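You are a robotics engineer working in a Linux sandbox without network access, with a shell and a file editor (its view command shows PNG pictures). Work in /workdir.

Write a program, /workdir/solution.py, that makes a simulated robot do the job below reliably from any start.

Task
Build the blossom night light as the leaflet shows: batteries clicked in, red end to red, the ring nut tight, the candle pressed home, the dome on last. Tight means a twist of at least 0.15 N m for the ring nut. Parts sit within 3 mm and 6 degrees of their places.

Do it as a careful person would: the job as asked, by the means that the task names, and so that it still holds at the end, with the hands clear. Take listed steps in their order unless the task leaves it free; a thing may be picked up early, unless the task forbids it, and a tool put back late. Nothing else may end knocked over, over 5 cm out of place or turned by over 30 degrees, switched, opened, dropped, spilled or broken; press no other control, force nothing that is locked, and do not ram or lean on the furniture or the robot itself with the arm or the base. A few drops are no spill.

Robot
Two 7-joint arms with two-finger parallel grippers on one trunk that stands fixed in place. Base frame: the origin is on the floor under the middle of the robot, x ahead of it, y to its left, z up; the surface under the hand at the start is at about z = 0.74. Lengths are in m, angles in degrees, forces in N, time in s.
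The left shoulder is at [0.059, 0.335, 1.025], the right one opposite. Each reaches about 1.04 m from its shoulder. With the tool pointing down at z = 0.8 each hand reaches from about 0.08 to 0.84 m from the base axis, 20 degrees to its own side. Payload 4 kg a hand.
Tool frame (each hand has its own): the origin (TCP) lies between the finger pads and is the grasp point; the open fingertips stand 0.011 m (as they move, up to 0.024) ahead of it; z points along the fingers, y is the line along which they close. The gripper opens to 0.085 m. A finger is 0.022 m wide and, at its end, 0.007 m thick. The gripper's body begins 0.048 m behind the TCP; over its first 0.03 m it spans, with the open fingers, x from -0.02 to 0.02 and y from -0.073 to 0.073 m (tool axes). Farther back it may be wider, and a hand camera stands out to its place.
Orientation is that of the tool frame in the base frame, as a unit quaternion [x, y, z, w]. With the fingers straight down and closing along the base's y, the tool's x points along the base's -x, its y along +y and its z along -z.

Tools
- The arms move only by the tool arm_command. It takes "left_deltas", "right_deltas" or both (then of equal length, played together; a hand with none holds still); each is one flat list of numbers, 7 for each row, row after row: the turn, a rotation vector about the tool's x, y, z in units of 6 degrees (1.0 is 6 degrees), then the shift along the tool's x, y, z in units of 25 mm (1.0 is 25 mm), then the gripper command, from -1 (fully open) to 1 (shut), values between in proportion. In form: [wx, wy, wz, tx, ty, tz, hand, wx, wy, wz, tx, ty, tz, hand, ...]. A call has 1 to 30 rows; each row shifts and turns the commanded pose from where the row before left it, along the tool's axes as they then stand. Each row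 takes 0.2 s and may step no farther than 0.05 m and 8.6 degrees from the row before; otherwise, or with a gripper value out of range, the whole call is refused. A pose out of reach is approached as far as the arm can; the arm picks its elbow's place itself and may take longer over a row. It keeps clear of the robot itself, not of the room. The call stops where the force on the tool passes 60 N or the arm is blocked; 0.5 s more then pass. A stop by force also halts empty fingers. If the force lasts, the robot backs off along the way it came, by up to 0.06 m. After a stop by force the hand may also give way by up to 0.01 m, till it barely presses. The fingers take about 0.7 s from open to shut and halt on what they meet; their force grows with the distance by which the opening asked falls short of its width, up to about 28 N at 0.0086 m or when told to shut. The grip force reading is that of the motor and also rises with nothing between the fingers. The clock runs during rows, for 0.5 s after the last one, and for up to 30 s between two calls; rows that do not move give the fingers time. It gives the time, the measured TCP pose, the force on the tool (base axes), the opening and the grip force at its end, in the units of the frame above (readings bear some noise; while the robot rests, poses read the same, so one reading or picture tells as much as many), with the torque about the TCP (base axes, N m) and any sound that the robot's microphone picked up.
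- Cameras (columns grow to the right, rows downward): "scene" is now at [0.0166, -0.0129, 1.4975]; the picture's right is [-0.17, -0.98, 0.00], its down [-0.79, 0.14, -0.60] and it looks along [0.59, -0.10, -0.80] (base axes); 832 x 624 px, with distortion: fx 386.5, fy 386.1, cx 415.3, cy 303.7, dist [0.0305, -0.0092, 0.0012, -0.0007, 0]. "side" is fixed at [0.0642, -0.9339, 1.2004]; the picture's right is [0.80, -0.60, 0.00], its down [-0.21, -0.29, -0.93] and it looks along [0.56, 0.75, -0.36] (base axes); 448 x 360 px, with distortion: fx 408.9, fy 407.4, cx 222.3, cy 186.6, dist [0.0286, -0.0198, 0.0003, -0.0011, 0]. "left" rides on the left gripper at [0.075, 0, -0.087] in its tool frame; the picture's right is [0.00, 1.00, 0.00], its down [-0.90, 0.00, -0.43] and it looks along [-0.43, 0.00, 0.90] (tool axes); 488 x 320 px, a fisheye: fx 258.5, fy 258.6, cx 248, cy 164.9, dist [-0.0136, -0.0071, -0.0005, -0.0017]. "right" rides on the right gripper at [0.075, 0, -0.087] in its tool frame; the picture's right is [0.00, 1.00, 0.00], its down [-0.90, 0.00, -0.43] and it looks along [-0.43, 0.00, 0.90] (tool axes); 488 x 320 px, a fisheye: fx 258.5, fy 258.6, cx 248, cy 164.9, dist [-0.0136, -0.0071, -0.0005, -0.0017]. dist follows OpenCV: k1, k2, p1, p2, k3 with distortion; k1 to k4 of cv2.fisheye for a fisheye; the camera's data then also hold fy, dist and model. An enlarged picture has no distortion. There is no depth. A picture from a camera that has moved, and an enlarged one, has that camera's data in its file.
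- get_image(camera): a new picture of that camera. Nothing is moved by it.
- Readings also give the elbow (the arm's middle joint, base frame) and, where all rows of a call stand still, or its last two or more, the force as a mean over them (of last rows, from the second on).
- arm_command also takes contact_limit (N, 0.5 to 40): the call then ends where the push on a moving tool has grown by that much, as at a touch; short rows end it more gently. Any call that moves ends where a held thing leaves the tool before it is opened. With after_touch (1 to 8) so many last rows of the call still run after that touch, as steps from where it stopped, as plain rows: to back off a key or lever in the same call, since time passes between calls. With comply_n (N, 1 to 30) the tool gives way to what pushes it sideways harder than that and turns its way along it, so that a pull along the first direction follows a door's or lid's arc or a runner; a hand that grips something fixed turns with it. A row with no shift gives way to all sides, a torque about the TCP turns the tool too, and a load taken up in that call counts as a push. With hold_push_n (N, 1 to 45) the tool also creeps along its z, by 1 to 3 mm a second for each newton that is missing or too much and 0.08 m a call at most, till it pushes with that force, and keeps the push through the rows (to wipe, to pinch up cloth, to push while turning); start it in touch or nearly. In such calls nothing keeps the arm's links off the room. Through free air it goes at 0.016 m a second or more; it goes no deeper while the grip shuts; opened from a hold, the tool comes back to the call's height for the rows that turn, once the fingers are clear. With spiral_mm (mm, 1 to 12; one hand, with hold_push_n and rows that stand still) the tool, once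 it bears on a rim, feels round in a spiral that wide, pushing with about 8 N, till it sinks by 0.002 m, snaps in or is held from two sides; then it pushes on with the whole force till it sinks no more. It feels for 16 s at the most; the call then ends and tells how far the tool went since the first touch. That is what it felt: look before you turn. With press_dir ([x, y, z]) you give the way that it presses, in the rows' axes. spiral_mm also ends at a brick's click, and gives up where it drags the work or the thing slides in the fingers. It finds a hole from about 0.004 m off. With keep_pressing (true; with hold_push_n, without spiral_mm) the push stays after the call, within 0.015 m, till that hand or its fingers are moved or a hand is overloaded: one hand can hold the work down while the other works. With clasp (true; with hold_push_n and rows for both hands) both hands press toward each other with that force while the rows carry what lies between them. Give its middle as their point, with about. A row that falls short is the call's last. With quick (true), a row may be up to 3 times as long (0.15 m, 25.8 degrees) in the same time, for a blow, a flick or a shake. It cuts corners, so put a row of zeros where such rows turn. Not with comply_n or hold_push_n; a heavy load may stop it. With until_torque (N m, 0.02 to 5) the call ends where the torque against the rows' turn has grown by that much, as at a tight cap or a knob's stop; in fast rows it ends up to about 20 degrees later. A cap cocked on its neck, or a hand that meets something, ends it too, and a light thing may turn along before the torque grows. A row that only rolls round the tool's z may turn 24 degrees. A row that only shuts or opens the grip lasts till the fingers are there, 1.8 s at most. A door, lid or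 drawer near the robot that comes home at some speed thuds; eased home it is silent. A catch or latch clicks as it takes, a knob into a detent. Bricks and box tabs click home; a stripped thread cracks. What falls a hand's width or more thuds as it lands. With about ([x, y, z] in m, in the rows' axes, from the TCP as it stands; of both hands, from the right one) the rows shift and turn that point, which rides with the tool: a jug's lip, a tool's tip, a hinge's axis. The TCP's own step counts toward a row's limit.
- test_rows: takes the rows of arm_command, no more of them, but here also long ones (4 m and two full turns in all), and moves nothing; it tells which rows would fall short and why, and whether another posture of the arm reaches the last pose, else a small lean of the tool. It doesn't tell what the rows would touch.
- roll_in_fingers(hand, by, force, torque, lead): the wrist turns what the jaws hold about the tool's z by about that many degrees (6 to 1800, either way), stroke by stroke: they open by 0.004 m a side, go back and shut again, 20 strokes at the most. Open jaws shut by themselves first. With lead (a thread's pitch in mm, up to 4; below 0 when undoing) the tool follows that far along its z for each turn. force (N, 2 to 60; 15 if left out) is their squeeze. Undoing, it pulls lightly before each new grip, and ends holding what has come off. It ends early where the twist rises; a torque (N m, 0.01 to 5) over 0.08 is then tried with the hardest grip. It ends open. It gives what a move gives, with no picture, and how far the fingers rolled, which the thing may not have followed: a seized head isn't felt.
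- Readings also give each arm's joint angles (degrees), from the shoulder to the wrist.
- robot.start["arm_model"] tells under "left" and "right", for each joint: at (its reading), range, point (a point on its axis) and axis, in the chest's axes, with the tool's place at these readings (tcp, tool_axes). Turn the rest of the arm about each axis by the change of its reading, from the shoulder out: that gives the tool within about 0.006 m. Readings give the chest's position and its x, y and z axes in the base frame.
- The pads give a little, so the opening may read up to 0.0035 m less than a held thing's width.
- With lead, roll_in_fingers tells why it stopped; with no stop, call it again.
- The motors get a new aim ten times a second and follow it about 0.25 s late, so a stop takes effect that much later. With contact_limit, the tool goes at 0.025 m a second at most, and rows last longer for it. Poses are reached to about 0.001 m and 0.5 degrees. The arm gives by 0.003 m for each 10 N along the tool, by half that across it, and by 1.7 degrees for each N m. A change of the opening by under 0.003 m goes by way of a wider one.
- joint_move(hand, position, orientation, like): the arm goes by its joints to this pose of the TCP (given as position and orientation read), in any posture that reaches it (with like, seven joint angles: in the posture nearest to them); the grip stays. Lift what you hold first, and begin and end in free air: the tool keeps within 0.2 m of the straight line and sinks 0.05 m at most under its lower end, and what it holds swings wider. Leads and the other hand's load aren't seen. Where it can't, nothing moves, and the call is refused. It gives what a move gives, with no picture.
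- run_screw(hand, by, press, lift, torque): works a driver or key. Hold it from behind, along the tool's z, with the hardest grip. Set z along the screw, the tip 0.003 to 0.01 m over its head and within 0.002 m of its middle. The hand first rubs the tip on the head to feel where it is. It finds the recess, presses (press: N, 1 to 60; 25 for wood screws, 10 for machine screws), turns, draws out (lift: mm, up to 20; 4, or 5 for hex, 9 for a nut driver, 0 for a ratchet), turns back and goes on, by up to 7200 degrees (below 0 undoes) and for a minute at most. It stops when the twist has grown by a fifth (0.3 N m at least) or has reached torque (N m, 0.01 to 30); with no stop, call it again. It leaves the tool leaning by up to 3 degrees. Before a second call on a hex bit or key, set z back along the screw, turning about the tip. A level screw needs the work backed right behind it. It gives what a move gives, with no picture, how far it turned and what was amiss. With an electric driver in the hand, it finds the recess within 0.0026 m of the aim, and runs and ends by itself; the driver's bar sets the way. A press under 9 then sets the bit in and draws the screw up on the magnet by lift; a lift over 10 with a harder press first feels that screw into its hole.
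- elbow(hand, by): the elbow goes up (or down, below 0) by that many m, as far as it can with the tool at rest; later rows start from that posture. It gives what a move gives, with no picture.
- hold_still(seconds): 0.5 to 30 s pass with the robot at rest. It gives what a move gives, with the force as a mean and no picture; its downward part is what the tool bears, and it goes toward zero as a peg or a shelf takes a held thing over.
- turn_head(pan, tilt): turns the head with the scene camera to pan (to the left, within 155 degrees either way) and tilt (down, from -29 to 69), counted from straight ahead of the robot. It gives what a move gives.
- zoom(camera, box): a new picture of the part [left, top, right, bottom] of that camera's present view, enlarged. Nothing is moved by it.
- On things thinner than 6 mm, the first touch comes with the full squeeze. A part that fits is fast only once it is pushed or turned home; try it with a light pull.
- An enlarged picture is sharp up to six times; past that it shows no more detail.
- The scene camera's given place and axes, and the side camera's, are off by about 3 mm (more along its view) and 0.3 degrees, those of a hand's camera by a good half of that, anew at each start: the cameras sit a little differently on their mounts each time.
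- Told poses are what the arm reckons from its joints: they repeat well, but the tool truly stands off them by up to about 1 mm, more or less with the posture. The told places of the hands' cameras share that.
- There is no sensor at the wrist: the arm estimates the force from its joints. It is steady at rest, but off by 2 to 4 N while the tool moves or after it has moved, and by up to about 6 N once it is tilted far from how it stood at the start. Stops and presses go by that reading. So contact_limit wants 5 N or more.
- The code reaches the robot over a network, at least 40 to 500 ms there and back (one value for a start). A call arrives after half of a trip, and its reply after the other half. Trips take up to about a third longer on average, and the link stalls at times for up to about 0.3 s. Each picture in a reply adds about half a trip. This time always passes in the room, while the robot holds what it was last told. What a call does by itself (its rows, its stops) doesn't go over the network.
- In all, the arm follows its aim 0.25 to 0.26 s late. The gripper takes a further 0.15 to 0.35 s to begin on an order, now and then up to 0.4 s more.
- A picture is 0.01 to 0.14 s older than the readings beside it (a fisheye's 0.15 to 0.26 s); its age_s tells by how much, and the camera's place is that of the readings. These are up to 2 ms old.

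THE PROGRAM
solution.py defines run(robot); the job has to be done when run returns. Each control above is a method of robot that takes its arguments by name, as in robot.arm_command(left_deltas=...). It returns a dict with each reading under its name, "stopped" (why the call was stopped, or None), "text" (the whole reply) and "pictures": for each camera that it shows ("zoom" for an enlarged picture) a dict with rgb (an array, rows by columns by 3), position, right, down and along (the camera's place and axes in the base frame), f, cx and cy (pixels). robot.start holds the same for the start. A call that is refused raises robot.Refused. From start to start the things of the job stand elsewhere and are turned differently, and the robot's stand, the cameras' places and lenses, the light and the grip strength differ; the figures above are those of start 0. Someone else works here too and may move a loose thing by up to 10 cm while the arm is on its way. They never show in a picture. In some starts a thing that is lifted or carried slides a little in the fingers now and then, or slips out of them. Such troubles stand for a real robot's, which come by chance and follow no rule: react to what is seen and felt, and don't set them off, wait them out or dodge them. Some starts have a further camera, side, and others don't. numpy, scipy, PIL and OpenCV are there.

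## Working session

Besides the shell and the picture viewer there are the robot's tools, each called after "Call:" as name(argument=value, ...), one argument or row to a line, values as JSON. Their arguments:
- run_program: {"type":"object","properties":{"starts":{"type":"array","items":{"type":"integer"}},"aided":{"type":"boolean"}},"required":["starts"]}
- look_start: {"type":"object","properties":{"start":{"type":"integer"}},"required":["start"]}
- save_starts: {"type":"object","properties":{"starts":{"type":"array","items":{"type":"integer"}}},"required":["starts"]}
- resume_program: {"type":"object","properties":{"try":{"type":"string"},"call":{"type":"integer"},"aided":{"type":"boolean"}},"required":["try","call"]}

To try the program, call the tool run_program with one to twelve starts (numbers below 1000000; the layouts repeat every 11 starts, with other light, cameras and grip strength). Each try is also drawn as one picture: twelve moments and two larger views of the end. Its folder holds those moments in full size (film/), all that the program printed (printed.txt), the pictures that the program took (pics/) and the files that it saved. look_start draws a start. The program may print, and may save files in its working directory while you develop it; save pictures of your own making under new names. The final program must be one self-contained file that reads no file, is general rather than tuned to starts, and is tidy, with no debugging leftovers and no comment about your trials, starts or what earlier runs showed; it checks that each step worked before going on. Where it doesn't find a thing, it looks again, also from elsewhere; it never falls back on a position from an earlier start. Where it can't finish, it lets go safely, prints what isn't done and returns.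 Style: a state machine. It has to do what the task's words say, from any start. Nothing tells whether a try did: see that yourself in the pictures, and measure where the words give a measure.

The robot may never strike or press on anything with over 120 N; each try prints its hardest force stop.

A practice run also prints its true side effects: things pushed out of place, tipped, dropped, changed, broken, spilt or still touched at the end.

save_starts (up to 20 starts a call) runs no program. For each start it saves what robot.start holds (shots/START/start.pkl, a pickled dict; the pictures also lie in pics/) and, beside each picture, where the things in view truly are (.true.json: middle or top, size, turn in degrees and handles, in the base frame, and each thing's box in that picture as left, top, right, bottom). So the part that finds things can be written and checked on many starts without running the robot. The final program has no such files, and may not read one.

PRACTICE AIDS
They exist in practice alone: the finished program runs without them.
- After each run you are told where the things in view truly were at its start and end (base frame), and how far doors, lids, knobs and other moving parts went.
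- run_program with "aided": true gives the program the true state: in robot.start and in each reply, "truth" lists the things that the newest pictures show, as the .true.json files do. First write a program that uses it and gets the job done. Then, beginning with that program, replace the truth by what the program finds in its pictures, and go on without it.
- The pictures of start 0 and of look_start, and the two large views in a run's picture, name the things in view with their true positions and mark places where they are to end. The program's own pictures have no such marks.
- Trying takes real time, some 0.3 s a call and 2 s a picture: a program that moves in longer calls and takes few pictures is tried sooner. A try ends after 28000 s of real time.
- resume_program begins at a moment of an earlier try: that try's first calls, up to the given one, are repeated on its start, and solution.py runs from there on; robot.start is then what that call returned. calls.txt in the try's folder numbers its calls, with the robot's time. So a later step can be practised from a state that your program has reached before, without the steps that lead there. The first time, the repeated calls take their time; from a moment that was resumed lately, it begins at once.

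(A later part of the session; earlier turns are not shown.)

Call:
run_program(
  starts=[55,56,57,58,59,60],
  aided=true,
)

```text
start 55: the program ran to its end; ended at 820 s after 540 calls; force stops 0; side effects: none; picture: runs/023_start55/film.png
truly, at the start (base frame, m): lamp base middle [0.643, -0.197, 0.772], turned -91.0 degrees; deck middle [0.467, -0.4, 0.751], turned 83.0 degrees; leaf pick middle [0.363, 0.161, 0.762], turned -103.0 degrees; blossom pick middle [0.628, 0.257, 0.766], turned 108.0 degrees; leaf pick middle [0.776, 0.053, 0.762], turned -121.0 degrees; blossom pick middle [0.717, 0.017, 0.751], turned -122.0 degrees; leaf pick middle [0.466, -0.228, 0.762], turned 78.0 degrees; blossom pick middle [0.476, -0.149, 0.766], turned -148.0 degrees; leaf pick middle [0.664, 0.086, 0.77], turned -91.0 degrees; blossom pick middle [0.48, 0.257, 0.766], turned 114.0 degrees; dome middle [0.655, -0.491, 0.817], turned -95.0 degrees; battery middle [0.45, -0.065, 0.747], turned -19.0 degrees; battery middle [0.388, 0.077, 0.747], turned -126.0 degrees; ring nut middle [0.729, 0.112, 0.745], turned 120.0 degrees; electric candle middle [0.517, 0.121, 0.791], turned 89.0 degrees; cell rest middle [0.516, 0.031, 0.75], turned -91.0 degrees
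truly, at the end (base frame, m): lamp base middle [0.666, -0.189, 0.772], turned 159.0 degrees; deck middle [0.667, -0.189, 0.781], turned 159.0 degrees; leaf pick middle [0.363, 0.161, 0.762], turned -103.0 degrees; blossom pick middle [0.628, 0.257, 0.766], turned 108.0 degrees; leaf pick middle [0.776, 0.053, 0.762], turned -121.0 degrees; blossom pick middle [0.717, 0.017, 0.751], turned -122.0 degrees; leaf pick middle [0.466, -0.228, 0.762], turned 78.0 degrees; blossom pick middle [0.476, -0.149, 0.766], turned -148.0 degrees; leaf pick middle [0.664, 0.086, 0.77], turned -91.0 degrees; blossom pick middle [0.48, 0.257, 0.766], turned 114.0 degrees; dome middle [0.655, -0.491, 0.817], turned -95.0 degrees; battery middle [0.699, -0.202, 0.762], turned -23.0 degrees; battery middle [0.632, -0.176, 0.761], turned -22.0 degrees; ring nut middle [0.666, -0.189, 0.802], turned 68.0 degrees; electric candle middle [0.667, -0.188, 0.839], turned -135.0 degrees; teal t-shirt middle [0.693, -0.721, 0.772], its own corners (two of the hem, then the upper outer ends) [[0.614, -0.725, 0.741], [0.686, -0.717, 0.741], [0.742, -0.819, 0.741], [0.638, -0.644, 0.741]], the middle of its top edge [0.777, -0.743, 0.745], 20% lying open
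While clicking in the batteries: forced nudge
While clicking in the batteries: the battery left the fingers
While setting the deck on the base: the deck left the fingers
While setting the ring nut on the post: the nut left the fingers
While tightening the ring nut: the fingers did not close on the ring nut
While pressing the candle home: the candle left the fingers
While pressing the candle home: forced nudge
While pressing the candle home: something is in the way on the table
While pressing the candle home: something is in the way on the table
While pressing the candle home: the candle does not snap home
Not done: pressing the candle home, planting the leaves, planting the blossoms, checking the picks, setting the dome on.
robot time 820 calls 540 pics 218

start 56: the program ran to its end; ended at 1258 s after 760 calls; force stops 0; side effects: none; picture: runs/023_start56/film.png
truly, at the start (base frame, m): lamp base middle [0.582, -0.044, 0.772], turned -88.0 degrees; deck middle [0.47, -0.293, 0.751], turned 163.0 degrees; leaf pick middle [0.773, 0.285, 0.762], turned 170.0 degrees; blossom pick middle [0.616, 0.1, 0.774], turned 43.0 degrees; leaf pick middle [0.719, 0.045, 0.762], turned -7.0 degrees; blossom pick middle [0.438, 0.367, 0.766], turned 118.0 degrees; leaf pick middle [0.723, -0.134, 0.762], turned 28.0 degrees; blossom pick middle [0.827, 0.226, 0.766], turned 166.0 degrees; leaf pick middle [0.684, 0.227, 0.77], turned -90.0 degrees; blossom pick middle [0.627, 0.4, 0.766], turned 102.0 degrees; dome middle [0.694, -0.363, 0.817], turned -84.0 degrees; battery middle [0.406, 0.07, 0.747], turned -144.0 degrees; battery middle [0.379, 0.283, 0.747], turned -5.0 degrees; ring nut middle [0.515, 0.173, 0.751], turned -29.0 degrees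; electric candle middle [0.515, 0.285, 0.791], turned 90.0 degrees; cell rest middle [0.515, 0.195, 0.75], turned -90.0 degrees
truly, at the end (base frame, m): lamp base middle [0.584, -0.044, 0.772], turned -11.0 degrees; deck middle [0.584, -0.045, 0.781], turned -13.0 degrees; leaf pick middle [0.53, -0.032, 0.793], turned 124.0 degrees; blossom pick middle [0.532, -0.043, 0.791], turned 59.0 degrees; leaf pick middle [0.597, 0.008, 0.792], turned -19.0 degrees; blossom pick middle [0.558, -0.001, 0.796], turned -121.0 degrees; leaf pick middle [0.637, -0.057, 0.792], turned 120.0 degrees; blossom pick middle [0.628, -0.018, 0.796], turned 129.0 degrees; leaf pick middle [0.572, -0.097, 0.792], turned 35.0 degrees; blossom pick middle [0.611, -0.088, 0.796], turned -150.0 degrees; dome middle [0.694, -0.363, 0.817], turned -84.0 degrees; battery middle [0.406, 0.07, 0.747], turned -144.0 degrees; battery middle [0.379, 0.283, 0.747], turned -5.0 degrees; ring nut middle [0.584, -0.044, 0.797], turned 18.0 degrees; electric candle middle [0.585, -0.044, 0.835], turned 76.0 degrees; teal t-shirt middle [0.693, -0.571, 0.772], its own corners (two of the hem, then the upper outer ends) [[0.614, -0.575, 0.741], [0.686, -0.567, 0.741], [0.742, -0.669, 0.741], [0.638, -0.494, 0.741]], the middle of its top edge [0.777, -0.593, 0.745], 20% lying open
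While planting the leaves: the leaf left the fingers
While planting the leaves: forced nudge
While planting the leaves: the leaf left the fingers
While planting the blossoms: the pink left the fingers
While planting the blossoms: the yellow left the fingers
While planting the blossoms: forced nudge
While planting the blossoms: forced nudge
While planting the blossoms: no pink is to be seen
While planting the blossoms: no pink is to be seen
While planting the blossoms: no pink is to be seen
While planting the blossoms: no pink is to be seen
While planting the blossoms: no pink is to be seen
While planting the blossoms: no pink is to be seen
Not done: planting the blossoms, checking the picks, setting the dome on.
robot time 1258 calls 760 pics 341

start 57: the program ran to its end; ended at 710 s after 428 calls; force stops 0; side effects: light blossom is still touched; picture: runs/023_start57/film.png
truly, at the start (base frame, m): lamp base middle [0.575, -0.2, 0.772], turned -90.0 degrees; deck middle [0.54, -0.413, 0.751], turned -85.0 degrees; leaf pick middle [0.814, 0.155, 0.762], turned 165.0 degrees; blossom pick middle [0.597, 0.236, 0.766], turned -19.0 degrees; leaf pick middle [0.718, -0.047, 0.762], turned -176.0 degrees; blossom pick middle [0.473, 0.249, 0.766], turned -138.0 degrees; leaf pick middle [0.421, -0.1, 0.762], turned 155.0 degrees; blossom pick middle [0.326, -0.117, 0.766], turned 74.0 degrees; leaf pick middle [0.736, 0.24, 0.762], turned -8.0 degrees; blossom pick middle [0.564, 0.039, 0.753], turned -167.0 degrees; dome middle [0.719, -0.509, 0.817], turned -80.0 degrees; battery middle [0.42, 0.111, 0.747], turned -24.0 degrees; battery middle [0.425, -0.213, 0.747], turned 38.0 degrees; ring nut middle [0.406, 0.065, 0.745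], turned -174.0 degrees; electric candle middle [0.515, 0.135, 0.791], turned 90.0 degrees; cell rest middle [0.515, 0.045, 0.75], turned -90.0 degrees
truly, at the end (base frame, m): lamp base middle [0.575, -0.206, 0.772], turned -111.0 degrees; deck middle [0.576, -0.207, 0.781], turned -111.0 degrees; leaf pick middle [0.557, -0.257, 0.792], turned 27.0 degrees; blossom pick middle [0.555, -0.161, 0.796], turned -169.0 degrees; leaf pick middle [0.525, -0.188, 0.792], turned -145.0 degrees; blossom pick middle [0.53, -0.228, 0.796], turned -159.0 degrees; leaf pick middle [0.626, -0.225, 0.792], turned 109.0 degrees; blossom pick middle [0.434, -0.001, 1.004], turned 56.0 degrees; leaf pick middle [0.594, -0.157, 0.792], turned -82.0 degrees; blossom pick middle [0.564, 0.038, 0.753], turned -167.0 degrees; dome middle [0.719, -0.509, 0.817], turned -80.0 degrees; battery middle [0.42, 0.111, 0.747], turned -24.0 degrees; battery middle [0.425, -0.214, 0.747], turned 38.0 degrees; ring nut middle [0.575, -0.206, 0.797], turned 111.0 degrees; electric candle middle [0.575, -0.205, 0.835], turned 59.0 degrees; cell rest middle [0.515, 0.044, 0.75], turned -90.0 degrees
While planting the leaves: the leaf left the fingers
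While planting the leaves: forced nudge
While planting the blossoms: the pink left the fingers
While planting the blossoms: forced nudge
While planting the blossoms: the pink left the fingers
While planting the blossoms: it found no way there; nothing moved
While planting the blossoms: it found no way there; nothing moved
While planting the blossoms: it found no way there; nothing moved
While planting the blossoms: it found no way there; nothing moved
While planting the blossoms: it found no way there; nothing moved
While clearing the left hand: it found no way there; nothing moved
Not done: planting the blossoms, checking the picks, setting the dome on.
robot time 709 calls 422 pics 171

start 58: the program ran to its end; ended at 1900 s after 1905 calls; force stops 0; side effects: none; picture: runs/023_start58/film.png
truly, at the start (base frame, m): lamp base middle [0.644, -0.201, 0.772], turned -86.0 degrees; deck middle [0.524, -0.431, 0.751], turned 63.0 degrees; leaf pick middle [0.748, 0.24, 0.762], turned 59.0 degrees; blossom pick middle [0.677, 0.215, 0.766], turned 166.0 degrees; leaf pick middle [0.83, 0.06, 0.762], turned -18.0 degrees; blossom pick middle [0.403, 0.129, 0.766], turned -173.0 degrees; leaf pick middle [0.496, -0.142, 0.762], turned -4.0 degrees; blossom pick middle [0.717, -0.344, 0.766], turned -33.0 degrees; leaf pick middle [0.424, -0.1, 0.762], turned 97.0 degrees; blossom pick middle [0.437, -0.215, 0.766], turned -79.0 degrees; dome middle [0.745, -0.475, 0.817], turned -90.0 degrees; battery middle [0.783, -0.005, 0.747], turned -163.0 degrees; battery middle [0.625, 0.243, 0.747], turned 3.0 degrees; ring nut middle [0.559, 0.207, 0.745], turned -130.0 degrees; electric candle middle [0.565, 0.135, 0.791], turned 90.0 degrees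; cell rest middle [0.565, 0.045, 0.75], turned -90.0 degrees
truly, at the end (base frame, m): lamp base middle [0.642, -0.205, 0.772], turned -88.0 degrees; deck middle [0.641, -0.205, 0.781], turned -90.0 degrees; leaf pick middle [0.748, 0.24, 0.762], turned 59.0 degrees; blossom pick middle [0.677, 0.215, 0.766], turned 166.0 degrees; leaf pick middle [0.83, 0.06, 0.762], turned -18.0 degrees; blossom pick middle [0.403, 0.129, 0.766], turned -173.0 degrees; leaf pick middle [0.496, -0.142, 0.762], turned -4.0 degrees; blossom pick middle [0.717, -0.344, 0.766], turned -33.0 degrees; leaf pick middle [0.424, -0.1, 0.762], turned 97.0 degrees; blossom pick middle [0.437, -0.215, 0.766], turned -79.0 degrees; dome middle [0.745, -0.475, 0.817], turned -90.0 degrees; battery middle [0.641, -0.169, 0.761], turned -89.0 degrees; battery middle [0.643, -0.241, 0.761], turned -88.0 degrees; ring nut middle [0.642, -0.205, 0.798], turned -175.0 degrees; electric candle middle [0.565, 0.135, 0.791], turned 90.0 degrees; teal t-shirt middle [0.743, -0.72, 0.772], its own corners (two of the hem, then the upper outer ends) [[0.664, -0.725, 0.741], [0.736, -0.716, 0.741], [0.793, -0.819, 0.741], [0.689, -0.644, 0.741]], the middle of its top edge [0.827, -0.743, 0.745], 20% lying open
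While clicking in the batteries: forced nudge
While clicking in the batteries: the battery left the fingers
While setting the ring nut on the post: the nut left the fingers
While tightening the ring nut: the fingers did not close on the ring nut
While tightening the ring nut: the ring nut does not get tight
While tightening the ring nut: the ring nut does not get tight
While tightening the ring nut: the ring nut does not get tight
While tightening the ring nut: the ring nut does not get tight
While tightening the ring nut: the ring nut does not get tight
While tightening the ring nut: the ring nut does not get tight
Not done: tightening the ring nut, pressing the candle home, planting the leaves, planting the blossoms, checking the picks, setting the dome on.
robot time 1900 calls 1905 pics 835

start 59: the program ran to its end; ended at 1815 s after 1159 calls; force stops 0; side effects: none; picture: runs/023_start59/film.png
truly, at the start (base frame, m): lamp base middle [0.575, -0.2, 0.772], turned -90.0 degrees; deck middle [0.449, -0.403, 0.751], turned -171.0 degrees; leaf pick middle [0.779, 0.202, 0.762], turned 18.0 degrees; blossom pick middle [0.755, 0.121, 0.766], turned 43.0 degrees; leaf pick middle [0.616, 0.013, 0.77], turned -90.0 degrees; blossom pick middle [0.595, 0.229, 0.766], turned -61.0 degrees; leaf pick middle [0.437, -0.126, 0.762], turned 162.0 degrees; blossom pick middle [0.719, -0.157, 0.766], turned -148.0 degrees; leaf pick middle [0.702, -0.259, 0.762], turned 81.0 degrees; blossom pick middle [0.416, 0.169, 0.766], turned 49.0 degrees; dome middle [0.682, -0.454, 0.817], turned -98.0 degrees; battery middle [0.409, 0.026, 0.747], turned 14.0 degrees; battery middle [0.847, 0.042, 0.747], turned 108.0 degrees; ring nut middle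 [0.375, -0.184, 0.745], turned 156.0 degrees; electric candle middle [0.536, 0.14, 0.791], turned 88.0 degrees; cell rest middle [0.533, 0.05, 0.75], turned -92.0 degrees
truly, at the end (base frame, m): lamp base middle [0.572, -0.202, 0.772], turned -106.0 degrees; deck middle [0.573, -0.202, 0.781], turned -106.0 degrees; leaf pick middle [0.521, -0.187, 0.792], turned 67.0 degrees; blossom pick middle [0.548, -0.158, 0.796], turned -172.0 degrees; leaf pick middle [0.588, -0.15, 0.792], turned -94.0 degrees; blossom pick middle [0.528, -0.226, 0.796], turned -136.0 degrees; leaf pick middle [0.625, -0.216, 0.792], turned 179.0 degrees; blossom pick middle [0.598, -0.246, 0.796], turned -80.0 degrees; leaf pick middle [0.558, -0.253, 0.792], turned -148.0 degrees; blossom pick middle [0.617, -0.178, 0.796], turned 10.0 degrees; dome middle [0.572, -0.201, 0.847], turned -68.0 degrees; battery middle [0.409, 0.026, 0.747], turned 14.0 degrees; battery middle [0.847, 0.042, 0.747], turned 108.0 degrees; ring nut middle [0.572, -0.202, 0.797], turned 94.0 degrees; electric candle middle [0.573, -0.202, 0.835], turned 73.0 degrees; teal t-shirt middle [0.693, -0.721, 0.772], its own corners (two of the hem, then the upper outer ends) [[0.614, -0.725, 0.741], [0.686, -0.717, 0.741], [0.742, -0.819, 0.741], [0.638, -0.644, 0.741]], the middle of its top edge [0.777, -0.743, 0.745], 20% lying open
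While planting the leaves: the leaf left the fingers
While planting the leaves: the leaf left the fingers
While planting the leaves: the fingers did not close on the leaf
While planting the leaves: forced nudge
While planting the leaves: the right arm did not get where it was sent (out of reach)
While planting the leaves: the right arm did not get where it was sent (None)
While planting the leaves: the leaf pick does not find its hole
While planting the leaves: the leaf pick does not find its hole
While planting the leaves: no hand can grip the leaf where it is
While planting the leaves: the leaf is not where it was
While planting the blossoms: the pink left the fingers
While planting the blossoms: the yellow left the fingers
While planting the blossoms: the pink left the fingers
While planting the blossoms: forced nudge
While planting the blossoms: forced nudge
The night light is built.
robot time 1815 calls 1159 pics 366

start 60: the program ran to its end; ended at 1106 s after 628 calls; force stops 0; side effects: none; picture: runs/023_start60/film.png
truly, at the start (base frame, m): lamp base middle [0.582, -0.102, 0.772], turned -90.0 degrees; deck middle [0.472, -0.342, 0.751], turned 54.0 degrees; leaf pick middle [0.734, 0.159, 0.762], turned 48.0 degrees; blossom pick middle [0.554, 0.335, 0.766], turned 5.0 degrees; leaf pick middle [0.416, 0.073, 0.762], turned 28.0 degrees; blossom pick middle [0.783, 0.219, 0.766], turned 90.0 degrees; leaf pick middle [0.737, 0.008, 0.762], turned 94.0 degrees; blossom pick middle [0.727, -0.119, 0.766], turned -126.0 degrees; leaf pick middle [0.365, 0.337, 0.762], turned -16.0 degrees; blossom pick middle [0.639, 0.268, 0.751], turned 79.0 degrees; dome middle [0.693, -0.41, 0.817], turned -97.0 degrees; battery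 middle [0.842, 0.296, 0.747], turned -56.0 degrees; battery middle [0.414, 0.262, 0.747], turned -40.0 degrees; ring nut middle [0.423, 0.185, 0.745], turned -161.0 degrees; electric candle middle [0.515, 0.235, 0.791], turned 90.0 degrees; pick rack middle [0.635, 0.134, 0.749], turned -87.0 degrees
truly, at the end (base frame, m): lamp base middle [0.587, -0.098, 0.772], turned -102.0 degrees; deck middle [0.587, -0.098, 0.781], turned -100.0 degrees; leaf pick middle [0.597, -0.045, 0.792], turned 50.0 degrees; blossom pick middle [0.616, -0.14, 0.796], turned 5.0 degrees; leaf pick middle [0.641, -0.108, 0.792], turned 97.0 degrees; blossom pick middle [0.546, -0.127, 0.796], turned -122.0 degrees; leaf pick middle [0.534, -0.089, 0.792], turned 79.0 degrees; blossom pick middle [0.558, -0.057, 0.796], turned 159.0 degrees; leaf pick middle [0.579, -0.152, 0.792], turned 168.0 degrees; blossom pick middle [0.629, -0.069, 0.796], turned -147.0 degrees; dome middle [0.587, -0.099, 0.847], turned -68.0 degrees; battery middle [0.842, 0.296, 0.747], turned -56.0 degrees; battery middle [0.414, 0.262, 0.747], turned -40.0 degrees; ring nut middle [0.587, -0.098, 0.797], turned -162.0 degrees; electric candle middle [0.587, -0.099, 0.835], turned 79.0 degrees; teal t-shirt middle [0.693, -0.62, 0.772], its own corners (two of the hem, then the upper outer ends) [[0.614, -0.625, 0.741], [0.686, -0.616, 0.741], [0.743, -0.719, 0.741], [0.638, -0.544, 0.741]], the middle of its top edge [0.777, -0.643, 0.745], 20% lying open
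While planting the leaves: the leaf left the fingers
While planting the leaves: the leaf left the fingers
While planting the leaves: forced nudge
While planting the blossoms: the yellow left the fingers
While planting the blossoms: forced nudge
While planting the blossoms: the yellow left the fingers
While planting the blossoms: the yellow left the fingers
The night light is built.
robot time 1106 calls 628 pics 229
```

```bash
cd /workdir; for s in 55 58; do echo == $s; grep -n 'INJECT\|===\|!!!' runs/023_start$s/log.txt | cut -c1-150; done; cat lg.sh; cat pl.sh
```

```text
== 55
2:=== prepare at 0s call 0
80:=== fit_battery at 50s call 30
88:INJECT nudge battery
97:!!! Hitch('forced nudge')
98:=== recover at 86s call 41
124:=== fit_battery at 95s call 50
157:=== fit_battery at 129s call 67
175:INJECT battery row 6 of 19
177:!!! Hitch('the battery left the fingers')
178:=== recover at 154s call 78
202:=== fit_battery at 161s call 86
235:=== fit_battery at 194s call 103
236:=== fit_deck at 194s call 103
259:INJECT deck row 3 of 19
261:!!! Hitch('the deck left the fingers')
262:=== recover at 212s call 114
285:=== fit_deck at 217s call 122
326:=== fit_nut at 257s call 142
370:INJECT nut row 14 of 14
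372:!!! Hitch('the nut left the fingers')
373:=== recover at 314s call 170
396:=== fit_nut at 320s call 179
426:=== tighten at 353s call 196
497:!!! Hitch('the fingers did not close on the ring nut')
498:=== recover at 410s call 233
520:=== tighten at 419s call 242
915:=== fit_candle at 579s call 413
932:INJECT candle row 7 of 13
934:!!! Hitch('the candle left the fingers')
935:=== recover at 596s call 423
957:=== fit_candle at 602s call 432
965:INJECT nudge candle
973:!!! Hitch('forced nudge')
974:=== recover at 633s call 442
997:=== fit_candle at 643s call 452
1020:!!! Hitch('something is in the way on the table')
1021:=== recover at 670s call 465
1042:=== fit_candle at 680s call 474
1051:!!! Hitch('something is in the way on the table')
1052:=== recover at 697s call 480
1098:=== fit_candle at 731s call 502
1156:!!! Impasse('the candle does not snap home')
1165:=== finish at 813s call 538
== 58
2:=== prepare at 0s call 0
81:=== fit_battery at 52s call 31
89:INJECT nudge battery
97:!!! Hitch('forced nudge')
98:=== recover at 89s call 41
125:=== fit_battery at 99s call 51
142:INJECT battery row 4 of 12
144:!!! Hitch('the battery left the fingers')
145:=== recover at 123s call 61
170:=== fit_battery at 129s call 69
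203:=== fit_battery at 163s call 86
266:=== fit_battery at 233s call 124
267:=== fit_deck at 233s call 124
306:=== fit_nut at 262s call 142
351:INJECT nut row 13 of 13
353:!!! Hitch('the nut left the fingers')
354:=== recover at 317s call 171
376:=== fit_nut at 323s call 179
408:=== tighten at 360s call 198
430:!!! Hitch('the fingers did not close on the ring nut')
431:=== recover at 379s call 213
453:=== tighten at 388s call 222
1066:!!! Hitch('the ring nut does not get tight')
1067:=== recover at 637s call 489
1088:=== tighten at 645s call 497
1726:!!! Hitch('the ring nut does not get tight')
1727:=== recover at 888s call 771
1748:=== tighten at 894s call 779
2387:!!! Hitch('the ring nut does not get tight')
2388:=== recover at 1134s call 1054
2410:=== tighten at 1142s call 1063
3048:!!! Hitch('the ring nut does not get tight')
3049:=== recover at 1379s call 1337
3071:=== tighten at 1388s call 1346
3710:!!! Hitch('the ring nut does not get tight')
3711:=== recover at 1639s call 1621
3732:=== tighten at 1646s call 1629
4370:!!! Hitch('the ring nut does not get tight')
4371:=== finish at 1893s call 1903
#!/bin/bash
# lg.sh run from to [width]
grep -v -e ' pic ' -e '^    fit' runs/$1/log.txt | sed -e 's/  */ /g' -e 's/ F\[[^]]*\] j7 [^ ]* *$//' | awk -v a="$2" -v b="$3" '/^ #/{n=substr($1,2)+0} n>=a&&n<=b' | cut -c1-${4:-190}
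#!/bin/bash
# pl.sh run from to : compact
./lg.sh $1 $2 $3 400 | grep -E "^(===|!!!|plan|NO|measure|load|sits|lamp|sight|glance)|cont|hold|heard|stopped|reach${5:+|$5}" | sed -E -e 's/stopped in row ([0-9]+) \([a-z]+ hand\): /S\1 /' -e 's/the force on the tool changed.*/touch/' -e 's/STOP/S/' -e 's/^lamp [0-9]s base \[([^]]*) 772.0\] (y[^ ]*) t0.0 h0 ERR (\[[^ ]* [^ ]*) [^]]*\] true (y[^ ]*) t([0-9]*) \|( deck.* (ERR[^]]*\]) true (y[^ ]*).*)?/lamp \1 \2 E\3] \4 t\5/' -e 's/ j7 [^ ]*//' -e 's/^load (True|False) ([a-z]*) \[[^]]*\] y[^ ]* (t[^ ]*) h[^ ]* (ERR \[[^]]*\]) true y[^ ]*/load \1 \3 \4/' -e 's/^load True/load/' -e 's/it sank and bears again, or is held from two sides/sank/' -e 's/; the commanded.*//' | cut -c1-${4:-150}
```

```bash
cd /workdir; ./lg.sh 023_start55 160 262 170 | head -120
```

```text
 #160 299s r22 [387.2 8.9 823.1] f20 l0 op84.8
 #161 300s r1 [391.5 8.9 826.9] f20 l0 op84.8
 #163 302s r6 [390.6 9.0 825.7] f90 l0 op84.8
measure 0s nut [390.4 8.6 745.5] y0.0 t0.0 h0 ERR [0.4 -0.4 0.5] true y75 t0
plan nut [390 9 740] t0 right c0.3 w32 take f75 l0 -> lamp f30 l0 0s
 #165 304s r4 [389.6 8.9 801.7] f75 l0 op46.1
 #166 306s r2 [390.3 8.2 765.8] f75 l0 op46.1 F[-1 0 1] j7 20,52,-9/2 cont8 
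 #167 307s r1 [390.3 8.2 766.2] f75 l0 op32.0
load True nut [390.6 8.7 745.5] y0.1 t0.3 h-85 ERR [0.6 0.7 -0.5] true y75 t0 in [0.5 0.2 20.7] [-0.0 -0.0] TRUEin [-0.4 -0.2 20.2]
 #169 309s r5 [390.5 8.5 812.0] f75 l0 op32.0
INJECT nut row 14 of 14
 #170 314s r18 [642.1 -195.7 862.9] f30 l0 op44.8
!!! Hitch('the nut left the fingers')
=== recover at 314s call 170
 #171 316s r6 [642.8 -195.6 922.9] f30 l0 op44.8
 #172 319s r14 [427.6 -669.9 951.3] f-40 l0 op44.8
 #173 320s r1 [430.2 -668.8 949.9] f-40 l0 op44.8
survey 6s boards {'rack': ('[630.6 55.0 740.0]', 89.7), 'rest': ('[516.8 30.7 740.0]', 89.2), 'leaflet': ('[767.3 -243.5 740.0]', 1.1)} 
 dome [655.8 -490.8 817.5] y0.0 t0.0 h0 ERR [0.8 0.2 0.5] true y-95 t0 s1.00 
 leaf [363.9 160.8 762.0] y15.9 t0.0 h0 ERR [0.9 -0.2 0.0] true y-103 t0 s0.94 
 pink [627.6 256.6 765.5] y0.0 t0.0 h0 ERR [-0.4 -0.4 -0.5] true y108 t0 s0.92 
 pink [476.6 -149.0 765.5] y0.0 t0.0 h0 ERR [0.6 0.0 -0.5] true y-148 t0 s0.90 
 leaf [467.4 -227.5 762.0] y77.1 t0.0 h0 ERR [1.4 0.5 0.0] true y78 t0 s0.89 
 yellow [479.2 256.2 765.5] y0.0 t0.0 h0 ERR [-0.8 -0.8 -0.5] true y114 t0 s0.87 
 candle [518.3 121.0 790.5] y0.0 t0.0 h0 ERR [1.3 -0.0 -0.5] true y89 t0 s0.86 
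 leaf [775.5 53.0 762.0] y-1.2 t0.0 h0 ERR [-0.5 0.0 0.0] true y-121 t0 s0.82 
 yellow [717.2 17.2 751.4] y96.6 t70.0 h97 ERR [0.2 0.2 0.4] true y-122 t70 s0.73 
 nut [661.6 -199.9 785.5] y0.0 t0.0 h0 ERR [19.6 -4.9 -19.5] true y29 t24 s0.73 
 leaf [673.1 87.8 762.0] y25.6 t0.0 h0 ERR [9.1 1.8 -8.0] true y-91 t0 s0.68 
 base [644.6 -195.9 772.0] y89.5 t0.0 h0 ERR [1.6 1.1 0.0] true y-91 t0 s1.00
=== fit_nut at 320s call 179
plan nut [662 -200 780] t0 right c23.1 w32 take f-15 l0 -> lamp f-15 l0 0s
 #180 332s r17 [663.0 -200.8 865.5] f55 l0 op84.8
 #182 334s r6 [662.4 -200.1 867.8] f-16 l0 op84.8
measure 0s nut [640.1 -194.6 801.6] y0.9 t15.4 h148 ERR [-1.9 0.4 -3.4] true y29 t24
plan nut [641 -195 796] t15 right c1.7 w32 take f1 l15 -> lamp f-30 l0 0s
 #184 336s r5 [635.4 -186.9 857.4] f2 l15 op46.1
 #185 338s r2 [635.5 -191.3 822.3] f1 l15 op46.1 F[0 1 2] j7 26,45,-24/-51 cont8 
 #186 340s r1 [635.4 -192.1 822.3] f1 l15 op33.1
load True nut [639.9 -195.2 801.6] y0.7 t15.3 h148 ERR [-2.1 -0.2 -3.4] true y29 t23 in [-0.3 0.1 21.4] [-0.0 -0.0] TRUEin [2.5 0.3 18.6]
 #188 342s r5 [635.0 -191.5 868.0] f1 l15 op33.1
 #189 344s r6 [644.9 -195.6 862.3] f-30 l0 op33.1
lamp 0s base [644.1 -195.3 772.0] y89.5 t0.0 h0 ERR [1.1 0.7 0.0] true y-91 t0 | deck [644.1 -195.3 781.0] y89.5 t0.0 h0 ERR [1.1 -0.3 0.0] true y-91 t0
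load True nut [644.9 -195.7 840.5] y-29.8 t0.6 h-7 ERR [-2.1 1.3 -3.5] true y0 t11 in [-0.0 0.0 21.8] [0.6 -0.1] TRUEin [2.5 0.1 18.3]
 #192 346s r2 [644.1 -195.8 836.3] f-30 l1 op33.1 F[1 2 0] j7 18,50,-37/-58 cont10 
 #193 348s r4 [643.6 -194.7 829.8] f-30 l1 op33.1 F[-0 2 3] j7 18,50,-37/-58 cont6 stopped in row 4 (right hand): the force on the tool changed by as much as was asked; t
 #194 350s r8 [645.1 -194.8 827.4] f-30 l1 op32.4 F[-2 1 9] j7 18,50,-37/-58 hold10 
 #195 352s r1 [644.8 -195.1 827.4] f-30 l1 op46.1
 #196 353s r3 [644.0 -195.0 842.2] f-30 l1 op46.1
=== tighten at 353s call 196
lamp 0s base [644.4 -195.3 772.0] y89.5 t0.0 h0 ERR [1.4 0.7 0.0] true y-91 t0 | deck [644.4 -195.3 781.0] y89.5 t0.0 h0 ERR [1.4 -0.3 0.0] true y-91 t0
 #198 354s r1 [644.0 -196.0 841.9] f-30 l0 op46.1
 #199 356s r1 [644.5 -195.4 822.5] f-30 l0 op46.1 F[-1 2 2] j7 18,51,-37/-57 cont10 
 #200 356s r1 [644.9 -194.3 824.0] f-30 l0 op46.1
 #201 360s r8 [645.2 -194.6 823.9] f150 l0 op46.1
 #202 361s r1 [644.8 -194.7 823.3] f150 l0 op33.1
 #203 362s r1 [644.8 -194.7 823.3] f150 l0 op33.1
 #204 367s r14 [644.9 -194.4 821.1] f-150 l0 op32.0
lamp 0s base [645.1 -194.9 772.0] y89.0 t0.0 h0 ERR [1.1 0.1 0.0] true y-92 t0 | deck [645.1 -194.9 781.0] y89.0 t0.0 h0 ERR [1.1 1.1 0.0] true y-91 t0
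 #206 369s r1 [644.9 -194.7 819.8] f-150 l0 op46.4
 #207 370s r1 [645.1 -194.6 822.4] f-150 l0 op46.4
 #208 375s r14 [645.5 -195.5 822.5] f150 l0 op46.4
 #209 377s r1 [645.7 -192.9 822.7] f150 l0 op33.1
 #210 378s r1 [645.8 -192.9 822.5] f150 l0 op33.1
 #211 383s r14 [645.5 -195.2 820.0] f-150 l0 op29.2
lamp 1s base [642.3 -202.8 772.0] y103.4 t0.0 h0 ERR [1.3 1.2 0.0] true y-167 t0 | deck [642.3 -202.8 781.0] y103.4 t0.0 h0 ERR [1.3 0.2 0.0] true y-167 t0
 #213 385s r1 [645.5 -195.1 820.0] f-150 l0 op43.2
 #214 386s r1 [642.2 -202.2 819.6] f-150 l0 op43.2
 #215 390s r12 [642.4 -203.1 819.9] f120 l0 op43.2
 #216 391s r1 [643.1 -201.9 820.5] f120 l0 op33.1
 #217 392s r1 [643.1 -202.0 820.4] f120 l0 op33.1
 #218 394s r6 [641.7 -207.0 820.1] f-0 l0 op33.1
lamp 0s base [641.5 -203.5 772.0] y103.4 t0.0 h0 ERR [1.5 0.5 0.0] true y-168 t0 | deck [641.5 -203.5 781.0] y103.4 t0.0 h0 ERR [0.5 0.5 0.0] true y-167 t0
 #220 396s r1 [641.1 -207.2 820.2] f-16 l0 op33.1
lamp 0s base [641.5 -203.7 772.0] y103.2 t0.0 h0 ERR [1.5 0.3 0.0] true y-168 t0 | deck [641.5 -203.7 781.0] y103.2 t0.0 h0 ERR [0.5 0.3 0.0] true y-167 t0
 #222 397s r1 [640.7 -207.9 820.2] f-30 l0 op32.8
lamp 0s base [641.3 -203.4 772.0] y103.0 t0.0 h0 ERR [0.3 0.6 0.0] true y-168 t0 | deck [641.3 -203.4 781.0] y103.0 t0.0 h0 ERR [0.3 0.6 0.0] true y-167 t0
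 #224 399s r1 [640.8 -205.9 818.4] f-45 l0 op29.2 F[1 0 1] j7 38,61,-25/-73 stopped in row 1 (right hand): the held thing left the tool; the commanded pose is now the mea
lamp 1s base [644.0 -199.9 772.0] y102.2 t0.0 h0 ERR [1.0 1.1 0.0] true y-168 t0 | deck [644.0 -199.9 781.0] y102.2 t0.0 h0 ERR [0.0 0.1 0.0] true y-168 t0
 #226 401s r1 [640.2 -205.2 818.6] f-60 l0 op28.8
lamp 0s base [645.1 -200.6 772.0] y98.9 t0.0 h0 ERR [1.1 1.4 0.0] true y-172 t0 | deck [645.1 -200.6 781.0] y98.9 t0.0 h0 ERR [0.1 0.4 0.0] true y-171 t0
 #228 402s r1 [640.8 -205.0 818.3] f-75 l0 op28.4
lamp 0s base [646.5 -201.2 772.0] y91.5 t0.0 h0 ERR [0.5 0.8 0.0] true y-179 t0 | deck [646.5 -201.2 781.0] y91.5 t0.0 h0 ERR [0.5 -0.2 0.0] true y-179 t0
 #230 404s r1 [640.9 -206.1 818.3] f-75 l0 op43.2
 #231 405s r1 [646.0 -201.5 819.5] f-75 l0 op43.2
 #232 408s r10 [646.6 -201.3 819.8] f135 l0 op43.2
 #233 410s r1 [645.7 -203.2 818.8] f135 l1 op28.4
!!! Hitch('the fingers did not close on the ring nut')
=== recover at 410s call 233
 #234 412s r1 [646.7 -201.3 819.7] f135 l1 op34.7
 #235 413s r5 [645.4 -200.8 879.0] f135 l0 op34.7
 #236 419s r19 [432.3 -670.2 949.6] f-40 l0 op34.7
survey 6s boards {'rack': ('[630.5 55.0 740.0]', 89.8), 'rest': ('[517.0 31.1 740.0]', 89.2), 'leaflet': ('[767.6 -243.6 740.0]', 1.1)} 
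 dome [656.0 -490.7 817.5] y0.0 t0.0 h0 ERR [1.0 0.3 0.5] true y-95 t0 s1.00 
 leaf [363.9 160.8 762.0] y16.4 t0.0 h0 ERR [0.9 -0.2 0.0] true y-103 t0 s0.93 
 pink [627.5 256.5 765.5] y0.0 t0.0 h0 ERR [-0.5 -0.5 -0.5] true y108 t0 s0.92 
 pink [476.4 -148.7 765.5] y0.0 t0.0 h0 ERR [0.4 0.3 -0.5] true y-148 t0 s0.90 
 leaf [467.4 -227.6 762.0] y78.4 t0.0 h0 ERR [1.4 0.4 -0.0] true y78 t0 s0.90 
 yellow [479.2 256.1 765.5] y0.0 t0.0 h0 ERR [-0.8 -0.9 -0.5] true y114 t0 s0.86 
 candle [518.3 121.0 790.5] y0.0 t0.0 h0 ERR [1.3 -0.0 -0.5] true y89 t0 s0.86 
 leaf [775.5 52.9 762.0] y-3.1 t0.0 h0 ERR [-0.5 -0.1 0.0] true y-121 t0 s0.82 
 yellow [717.5 17.1 751.4] y97.2 t70.0 h97 ERR [0.5 0.1 0.4] true y-122 t70 s0.74 
 leaf [673.2 87.7 762.0] y24.0 t0.0 h0 ERR [9.2 1.7 -8.0] true y-91 t0 s0.69 
 base [650.5 -198.0 772.0] y-178.4 t0.0 h0 ERR [1.5 1.0 0.0] true y-179 t0 s1.00
=== tighten at 419s call 242
 #243 430s r15 [651.0 -199.6 877.8] f-40 l0 op46.1
 #244 431s r1 [649.8 -198.1 879.8] f-40 l0 op46.1
lamp 0s base [650.1 -198.1 772.0] y-178.5 t0.0 h0 ERR [1.1 0.9 0.0] true y-179 t0 | deck [650.1 -198.1 781.0] y-178.5 t0.0 h0 ERR [1.1 -0.1 0.0] true y-178 t0
 #246 432s r1 [650.5 -197.2 879.7] f-40 l0 op46.1
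 #247 436s r4 [650.1 -199.1 819.6] f-40 l0 op46.1 F[-1 2 0] j7 27,54,-36/-67 cont10 
 #248 436s r1 [649.9 -198.3 819.1] f-40 l0 op46.1
 #249 440s r8 [650.4 -198.5 819.7] f140 l0 op46.1
 #250 442s r1 [650.0 -198.5 819.2] f140 l0 op29.2
 #251 442s r1 [650.0 -198.4 819.2] f140 l0 op29.2
 #252 443s r1 [649.3 -196.2 819.1] f126 l0 op28.8
lamp 1s base [653.8 -191.3 772.0] y179.9 t0.0 h0 ERR [1.8 0.7 0.0] true y179 t0 | deck [653.8 -191.3 781.0] y179.9 t0.0 h0 ERR [0.8 0.7 0.0] true y-180 t0
 #254 445s r1 [649.8 -196.4 819.0] f110 l0 op29.2
lamp 0s base [655.7 -193.3 772.0] y177.3 t0.0 h0 ERR [1.7 0.7 0.0] true y177 t0 | deck [655.7 -193.3 781.0] y177.3 t0.0 h0 ERR [0.7 -0.3 0.0] true y177 t0
 #256 446s r1 [650.5 -197.1 818.9] f95 l0 op28.8
lamp 1s base [656.8 -196.1 772.0] y174.6 t0.0 h0 ERR [1.8 0.9 0.0] true y174 t0 | deck [656.8 -196.1 781.0] y174.6 t0.0 h0 ERR [0.8 -0.1 0.0] true y175 t0
```

```bash
cd /workdir; ./lg.sh 023_start58 179 290 170 | grep -v '^ \(dome\|leaf\|pink\|yellow\|candle\)' | sed -E 's/^lamp [0-9]s base \[([^]]*) 772.0\] (y[^ ]*) t0.0 h0 ERR (\[[^ ]* [^ ]*) [^]]*\] true (y[^ ]*) t([0-9]*).*/lamp \1 \2 E\3] \4 t\5/' | head -120
```

```text
 #180 332s r17 [672.8 -161.0 864.1] f-40 l0 op85.1
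 #181 333s r1 [673.3 -161.1 866.3] f-40 l0 op85.1
 #183 336s r6 [672.8 -161.1 865.8] f30 l1 op85.1
measure 0s nut [670.9 -160.2 785.5] y0.0 t0.0 h0 ERR [-0.1 0.8 0.5] true y131 t180
plan nut [671 -160 780] t0 right c1.7 w32 take f15 l0 -> lamp f15 l0 0s
 #185 338s r4 [671.4 -160.7 842.2] f15 l0 op45.1
 #186 340s r2 [671.2 -159.4 805.7] f15 l0 op45.1 F[-0 1 1] j7 -3,67,-26/-13 cont8 
 #187 342s r1 [670.9 -160.0 805.6] f15 l0 op32.0
load True nut [670.8 -159.9 785.5] y-0.0 t0.2 h122 ERR [-0.2 0.1 0.5] true y131 t180 in [-0.1 -0.2 20.1] [0.0 0.0] TRUEin [0.1 -0.1 20.6]
 #189 344s r5 [670.7 -159.8 850.7] f15 l0 op32.0
 #190 346s r4 [646.4 -201.3 863.2] f15 l0 op32.0
lamp 645.6 -200.9 y-86.0 E[1.6 0.1] y-86 t0
load True nut [646.2 -201.1 841.9] y0.1 t0.2 h-5 ERR [0.2 -0.1 -0.1] true y131 t180 in [-0.1 -0.3 21.3] [0.1 0.1] TRUEin [-0.3 -0.4 21.2]
 #193 349s r2 [645.9 -202.5 836.1] f15 l0 op32.0 F[0 1 -1] j7 -10,61,-26/-12 cont10 
 #194 351s r4 [645.9 -201.0 830.1] f15 l0 op32.0 F[-0 2 3] j7 -10,62,-26/-12 cont6 stopped in row 4 (right hand): the force on the tool changed by as much as was asked; t
 #195 353s r8 [646.0 -200.9 830.0] f15 l0 op32.0 F[-2 2 10] j7 -10,62,-26/-12 hold10 
 #196 358s r2 [642.1 -202.3 817.3] f15 l1 op32.0 F[-1 2 2] j7 -11,61,-27/-13 hold10 spir3 stopped in row 2 (right hand): it sank and bears again, or is held from two side
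 #197 359s r1 [642.1 -202.3 817.3] f15 l1 op46.1
 #198 360s r3 [642.6 -202.2 837.4] f15 l1 op46.1
=== tighten at 360s call 198
lamp 644.2 -200.6 y-86.0 E[1.2 1.4] y-86 t0
 #200 362s r1 [643.9 -200.8 837.0] f15 l0 op46.1
 #201 363s r1 [643.8 -199.8 822.8] f15 l0 op46.1 F[-1 2 1] j7 -10,62,-26/-12 cont10 
 #202 364s r1 [644.4 -201.1 823.1] f15 l0 op46.1
 #203 368s r8 [644.6 -201.3 823.9] f-165 l0 op46.1
 #204 369s r1 [644.5 -201.4 824.0] f-165 l0 op32.0
 #205 370s r1 [644.5 -201.4 823.9] f-165 l0 op32.0
 #206 372s r14 [646.7 -203.8 828.6] f148 l0 op0.0 F[-1 4 0] j7 -9,60,109/121 stopped in row 4 (right hand): the held thing left the tool; the commanded pose is now the me
lamp 644.1 -198.6 y-85.8 E[1.1 1.4] y-86 t0
 #208 374s r1 [646.7 -204.2 828.7] f148 l0 op14.1
 #209 374s r1 [644.5 -198.8 828.7] f148 l0 op14.1
 #210 376s r1 [644.7 -198.4 828.7] f147 l0 op14.1 F[1 0 1] j7 -8,60,109/120 cont10 stopped in row 1 (right hand): the force on the tool changed by as much as was asked; t
 #211 377s r1 [644.6 -198.4 828.7] f148 l0 op14.1
 #212 378s r2 [642.9 -197.6 828.5] f178 l0 op14.1
 #213 379s r1 [645.0 -198.5 828.2] f178 l0 op0.0
!!! Hitch('the fingers did not close on the ring nut')
=== recover at 379s call 213
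 #214 381s r1 [645.0 -198.4 828.7] f178 l0 op8.0
 #215 383s r6 [644.0 -198.6 881.2] f178 l0 op8.0
 #216 388s r21 [430.0 -670.7 950.9] f-40 l0 op8.0
survey 5s boards {'rack': ('[695.0 29.4 740.0]', 89.0), 'rest': ('[565.9 45.3 740.0]', 90.1), 'leaflet': ('[822.3 -197.8 740.0]', -0.2)} 
 base [644.4 -199.2 772.0] y-85.6 t0.0 h0 ERR [1.4 -0.2 0.0] true y-86 t0 s1.00
=== tighten at 388s call 222
 #223 398s r15 [643.6 -199.2 879.1] f-40 l0 op46.1
lamp 644.7 -198.4 y-85.8 E[1.7 0.6] y-86 t0
 #225 400s r1 [644.3 -198.2 879.0] f-40 l0 op46.1
 #226 402s r3 [645.1 -199.1 821.9] f-40 l0 op46.1 F[2 2 1] j7 33,57,-28/-67 cont10 
 #227 403s r1 [645.1 -198.2 821.9] f-40 l0 op46.1
 #228 406s r8 [645.0 -198.5 821.7] f140 l0 op46.1
 #229 408s r1 [643.9 -198.9 821.7] f140 l0 op30.7
 #230 409s r1 [643.9 -198.9 821.7] f140 l0 op30.7
 #231 414s r14 [644.6 -198.1 820.4] f-160 l0 op30.7
lamp 645.0 -198.2 y-86.2 E[1.0 -0.2] y-86 t0
 #233 416s r1 [644.6 -197.9 819.2] f-160 l1 op45.1
 #234 416s r1 [644.8 -198.0 820.4] f-160 l0 op45.1
 #235 422s r14 [645.2 -198.4 820.2] f140 l0 op45.1
 #236 423s r1 [645.0 -198.4 820.3] f140 l0 op30.7
 #237 424s r1 [645.0 -198.3 819.9] f140 l0 op30.7
 #238 426s r6 [644.6 -198.6 819.1] f20 l0 op30.7
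lamp 645.5 -197.1 y-85.9 E[1.5 0.9] y-86 t0
 #240 428s r1 [644.3 -198.6 819.1] f5 l0 op30.7
lamp 645.4 -197.1 y-86.1 E[1.4 0.9] y-86 t0
 #242 429s r1 [644.5 -198.4 819.2] f-10 l0 op30.7
lamp 645.6 -197.3 y-86.1 E[1.6 0.7] y-86 t0
 #244 430s r1 [644.3 -198.4 819.1] f-25 l0 op30.7
lamp 645.5 -197.2 y-86.2 E[1.5 0.8] y-86 t0
 #246 432s r1 [644.6 -198.5 819.0] f-40 l0 op30.7
lamp 645.9 -197.2 y-86.2 E[1.9 0.8] y-86 t0
 #248 433s r1 [644.4 -198.6 819.0] f-55 l0 op30.7
lamp 645.6 -197.1 y-86.0 E[1.6 0.9] y-86 t0
 #250 435s r1 [644.7 -198.2 819.0] f-70 l0 op30.7
lamp 645.8 -197.7 y-86.1 E[1.8 0.3] y-86 t0
 #252 437s r1 [644.6 -198.2 819.0] f-85 l0 op30.7
lamp 645.8 -197.6 y-86.2 E[1.8 0.4] y-86 t0
 #254 438s r1 [645.0 -198.1 819.0] f-100 l0 op30.7
lamp 645.4 -197.9 y-86.2 E[1.4 0.1] y-86 t0
 #256 440s r1 [645.1 -197.7 819.0] f-115 l0 op30.7
lamp 645.6 -197.7 y-86.3 E[1.6 0.3] y-86 t0
 #258 441s r1 [645.3 -197.5 818.9] f-130 l0 op30.7
lamp 645.7 -198.1 y-86.5 E[1.7 -0.1] y-86 t0
 #260 443s r1 [645.3 -197.8 818.9] f-145 l0 op30.7
lamp 645.4 -197.8 y-86.4 E[1.4 0.2] y-86 t0
 #262 444s r1 [645.5 -198.0 818.8] f-160 l0 op30.7
lamp 645.3 -198.1 y-86.4 E[1.3 -0.1] y-86 t0
 #264 446s r1 [645.2 -198.0 818.6] f-160 l0 op45.1
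 #265 447s r1 [645.3 -198.3 817.7] f-160 l0 op45.1
 #266 452s r12 [645.1 -198.6 817.3] f110 l0 op45.1
 #267 454s r1 [645.1 -198.6 817.3] f110 l0 op30.7
 #268 455s r1 [645.1 -198.6 817.3] f110 l0 op30.7
 #269 456s r1 [644.9 -198.3 817.1] f95 l0 op30.7
lamp 645.1 -197.1 y-86.3 E[1.1 0.9] y-86 t0
 #271 457s r1 [644.9 -198.2 817.0] f80 l0 op30.7
lamp 645.4 -197.1 y-86.3 E[1.4 0.9] y-86 t0
 #273 458s r1 [644.9 -198.5 816.9] f65 l0 op30.7
lamp 645.2 -197.1 y-86.1 E[1.2 0.9] y-86 t0
 #275 460s r1 [645.1 -198.5 816.9] f50 l0 op30.7
lamp 645.3 -197.0 y-86.3 E[0.3 1.0] y-86 t0
 #277 461s r1 [644.8 -198.6 816.8] f35 l0 op30.7
lamp 645.5 -197.2 y-86.2 E[0.5 0.8] y-86 t0
 #279 463s r1 [644.9 -198.7 816.8] f20 l0 op30.7
lamp 645.5 -197.0 y-86.3 E[0.5 1.0] y-86 t0
 #281 464s r1 [644.7 -198.6 816.8] f5 l0 op30.7
lamp 645.9 -197.2 y-86.1 E[0.9 0.8] y-86 t0
 #283 466s r1 [644.7 -198.7 816.8] f-10 l0 op30.7
lamp 645.9 -196.9 y-86.2 E[0.9 1.1] y-86 t0
 #285 467s r1 [644.7 -198.3 816.8] f-25 l0 op30.7
lamp 645.9 -197.3 y-86.3 E[0.9 0.7] y-86 t0
 #287 468s r1 [645.1 -198.3 816.7] f-40 l0 op30.7
lamp 646.1 -197.2 y-86.3 E[1.1 0.8] y-86 t0
 #289 470s r1 [644.9 -198.2 816.7] f-55 l0 op30.7
lamp 646.5 -197.4 y-86.2 E[1.5 0.6] y-86 t0
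```

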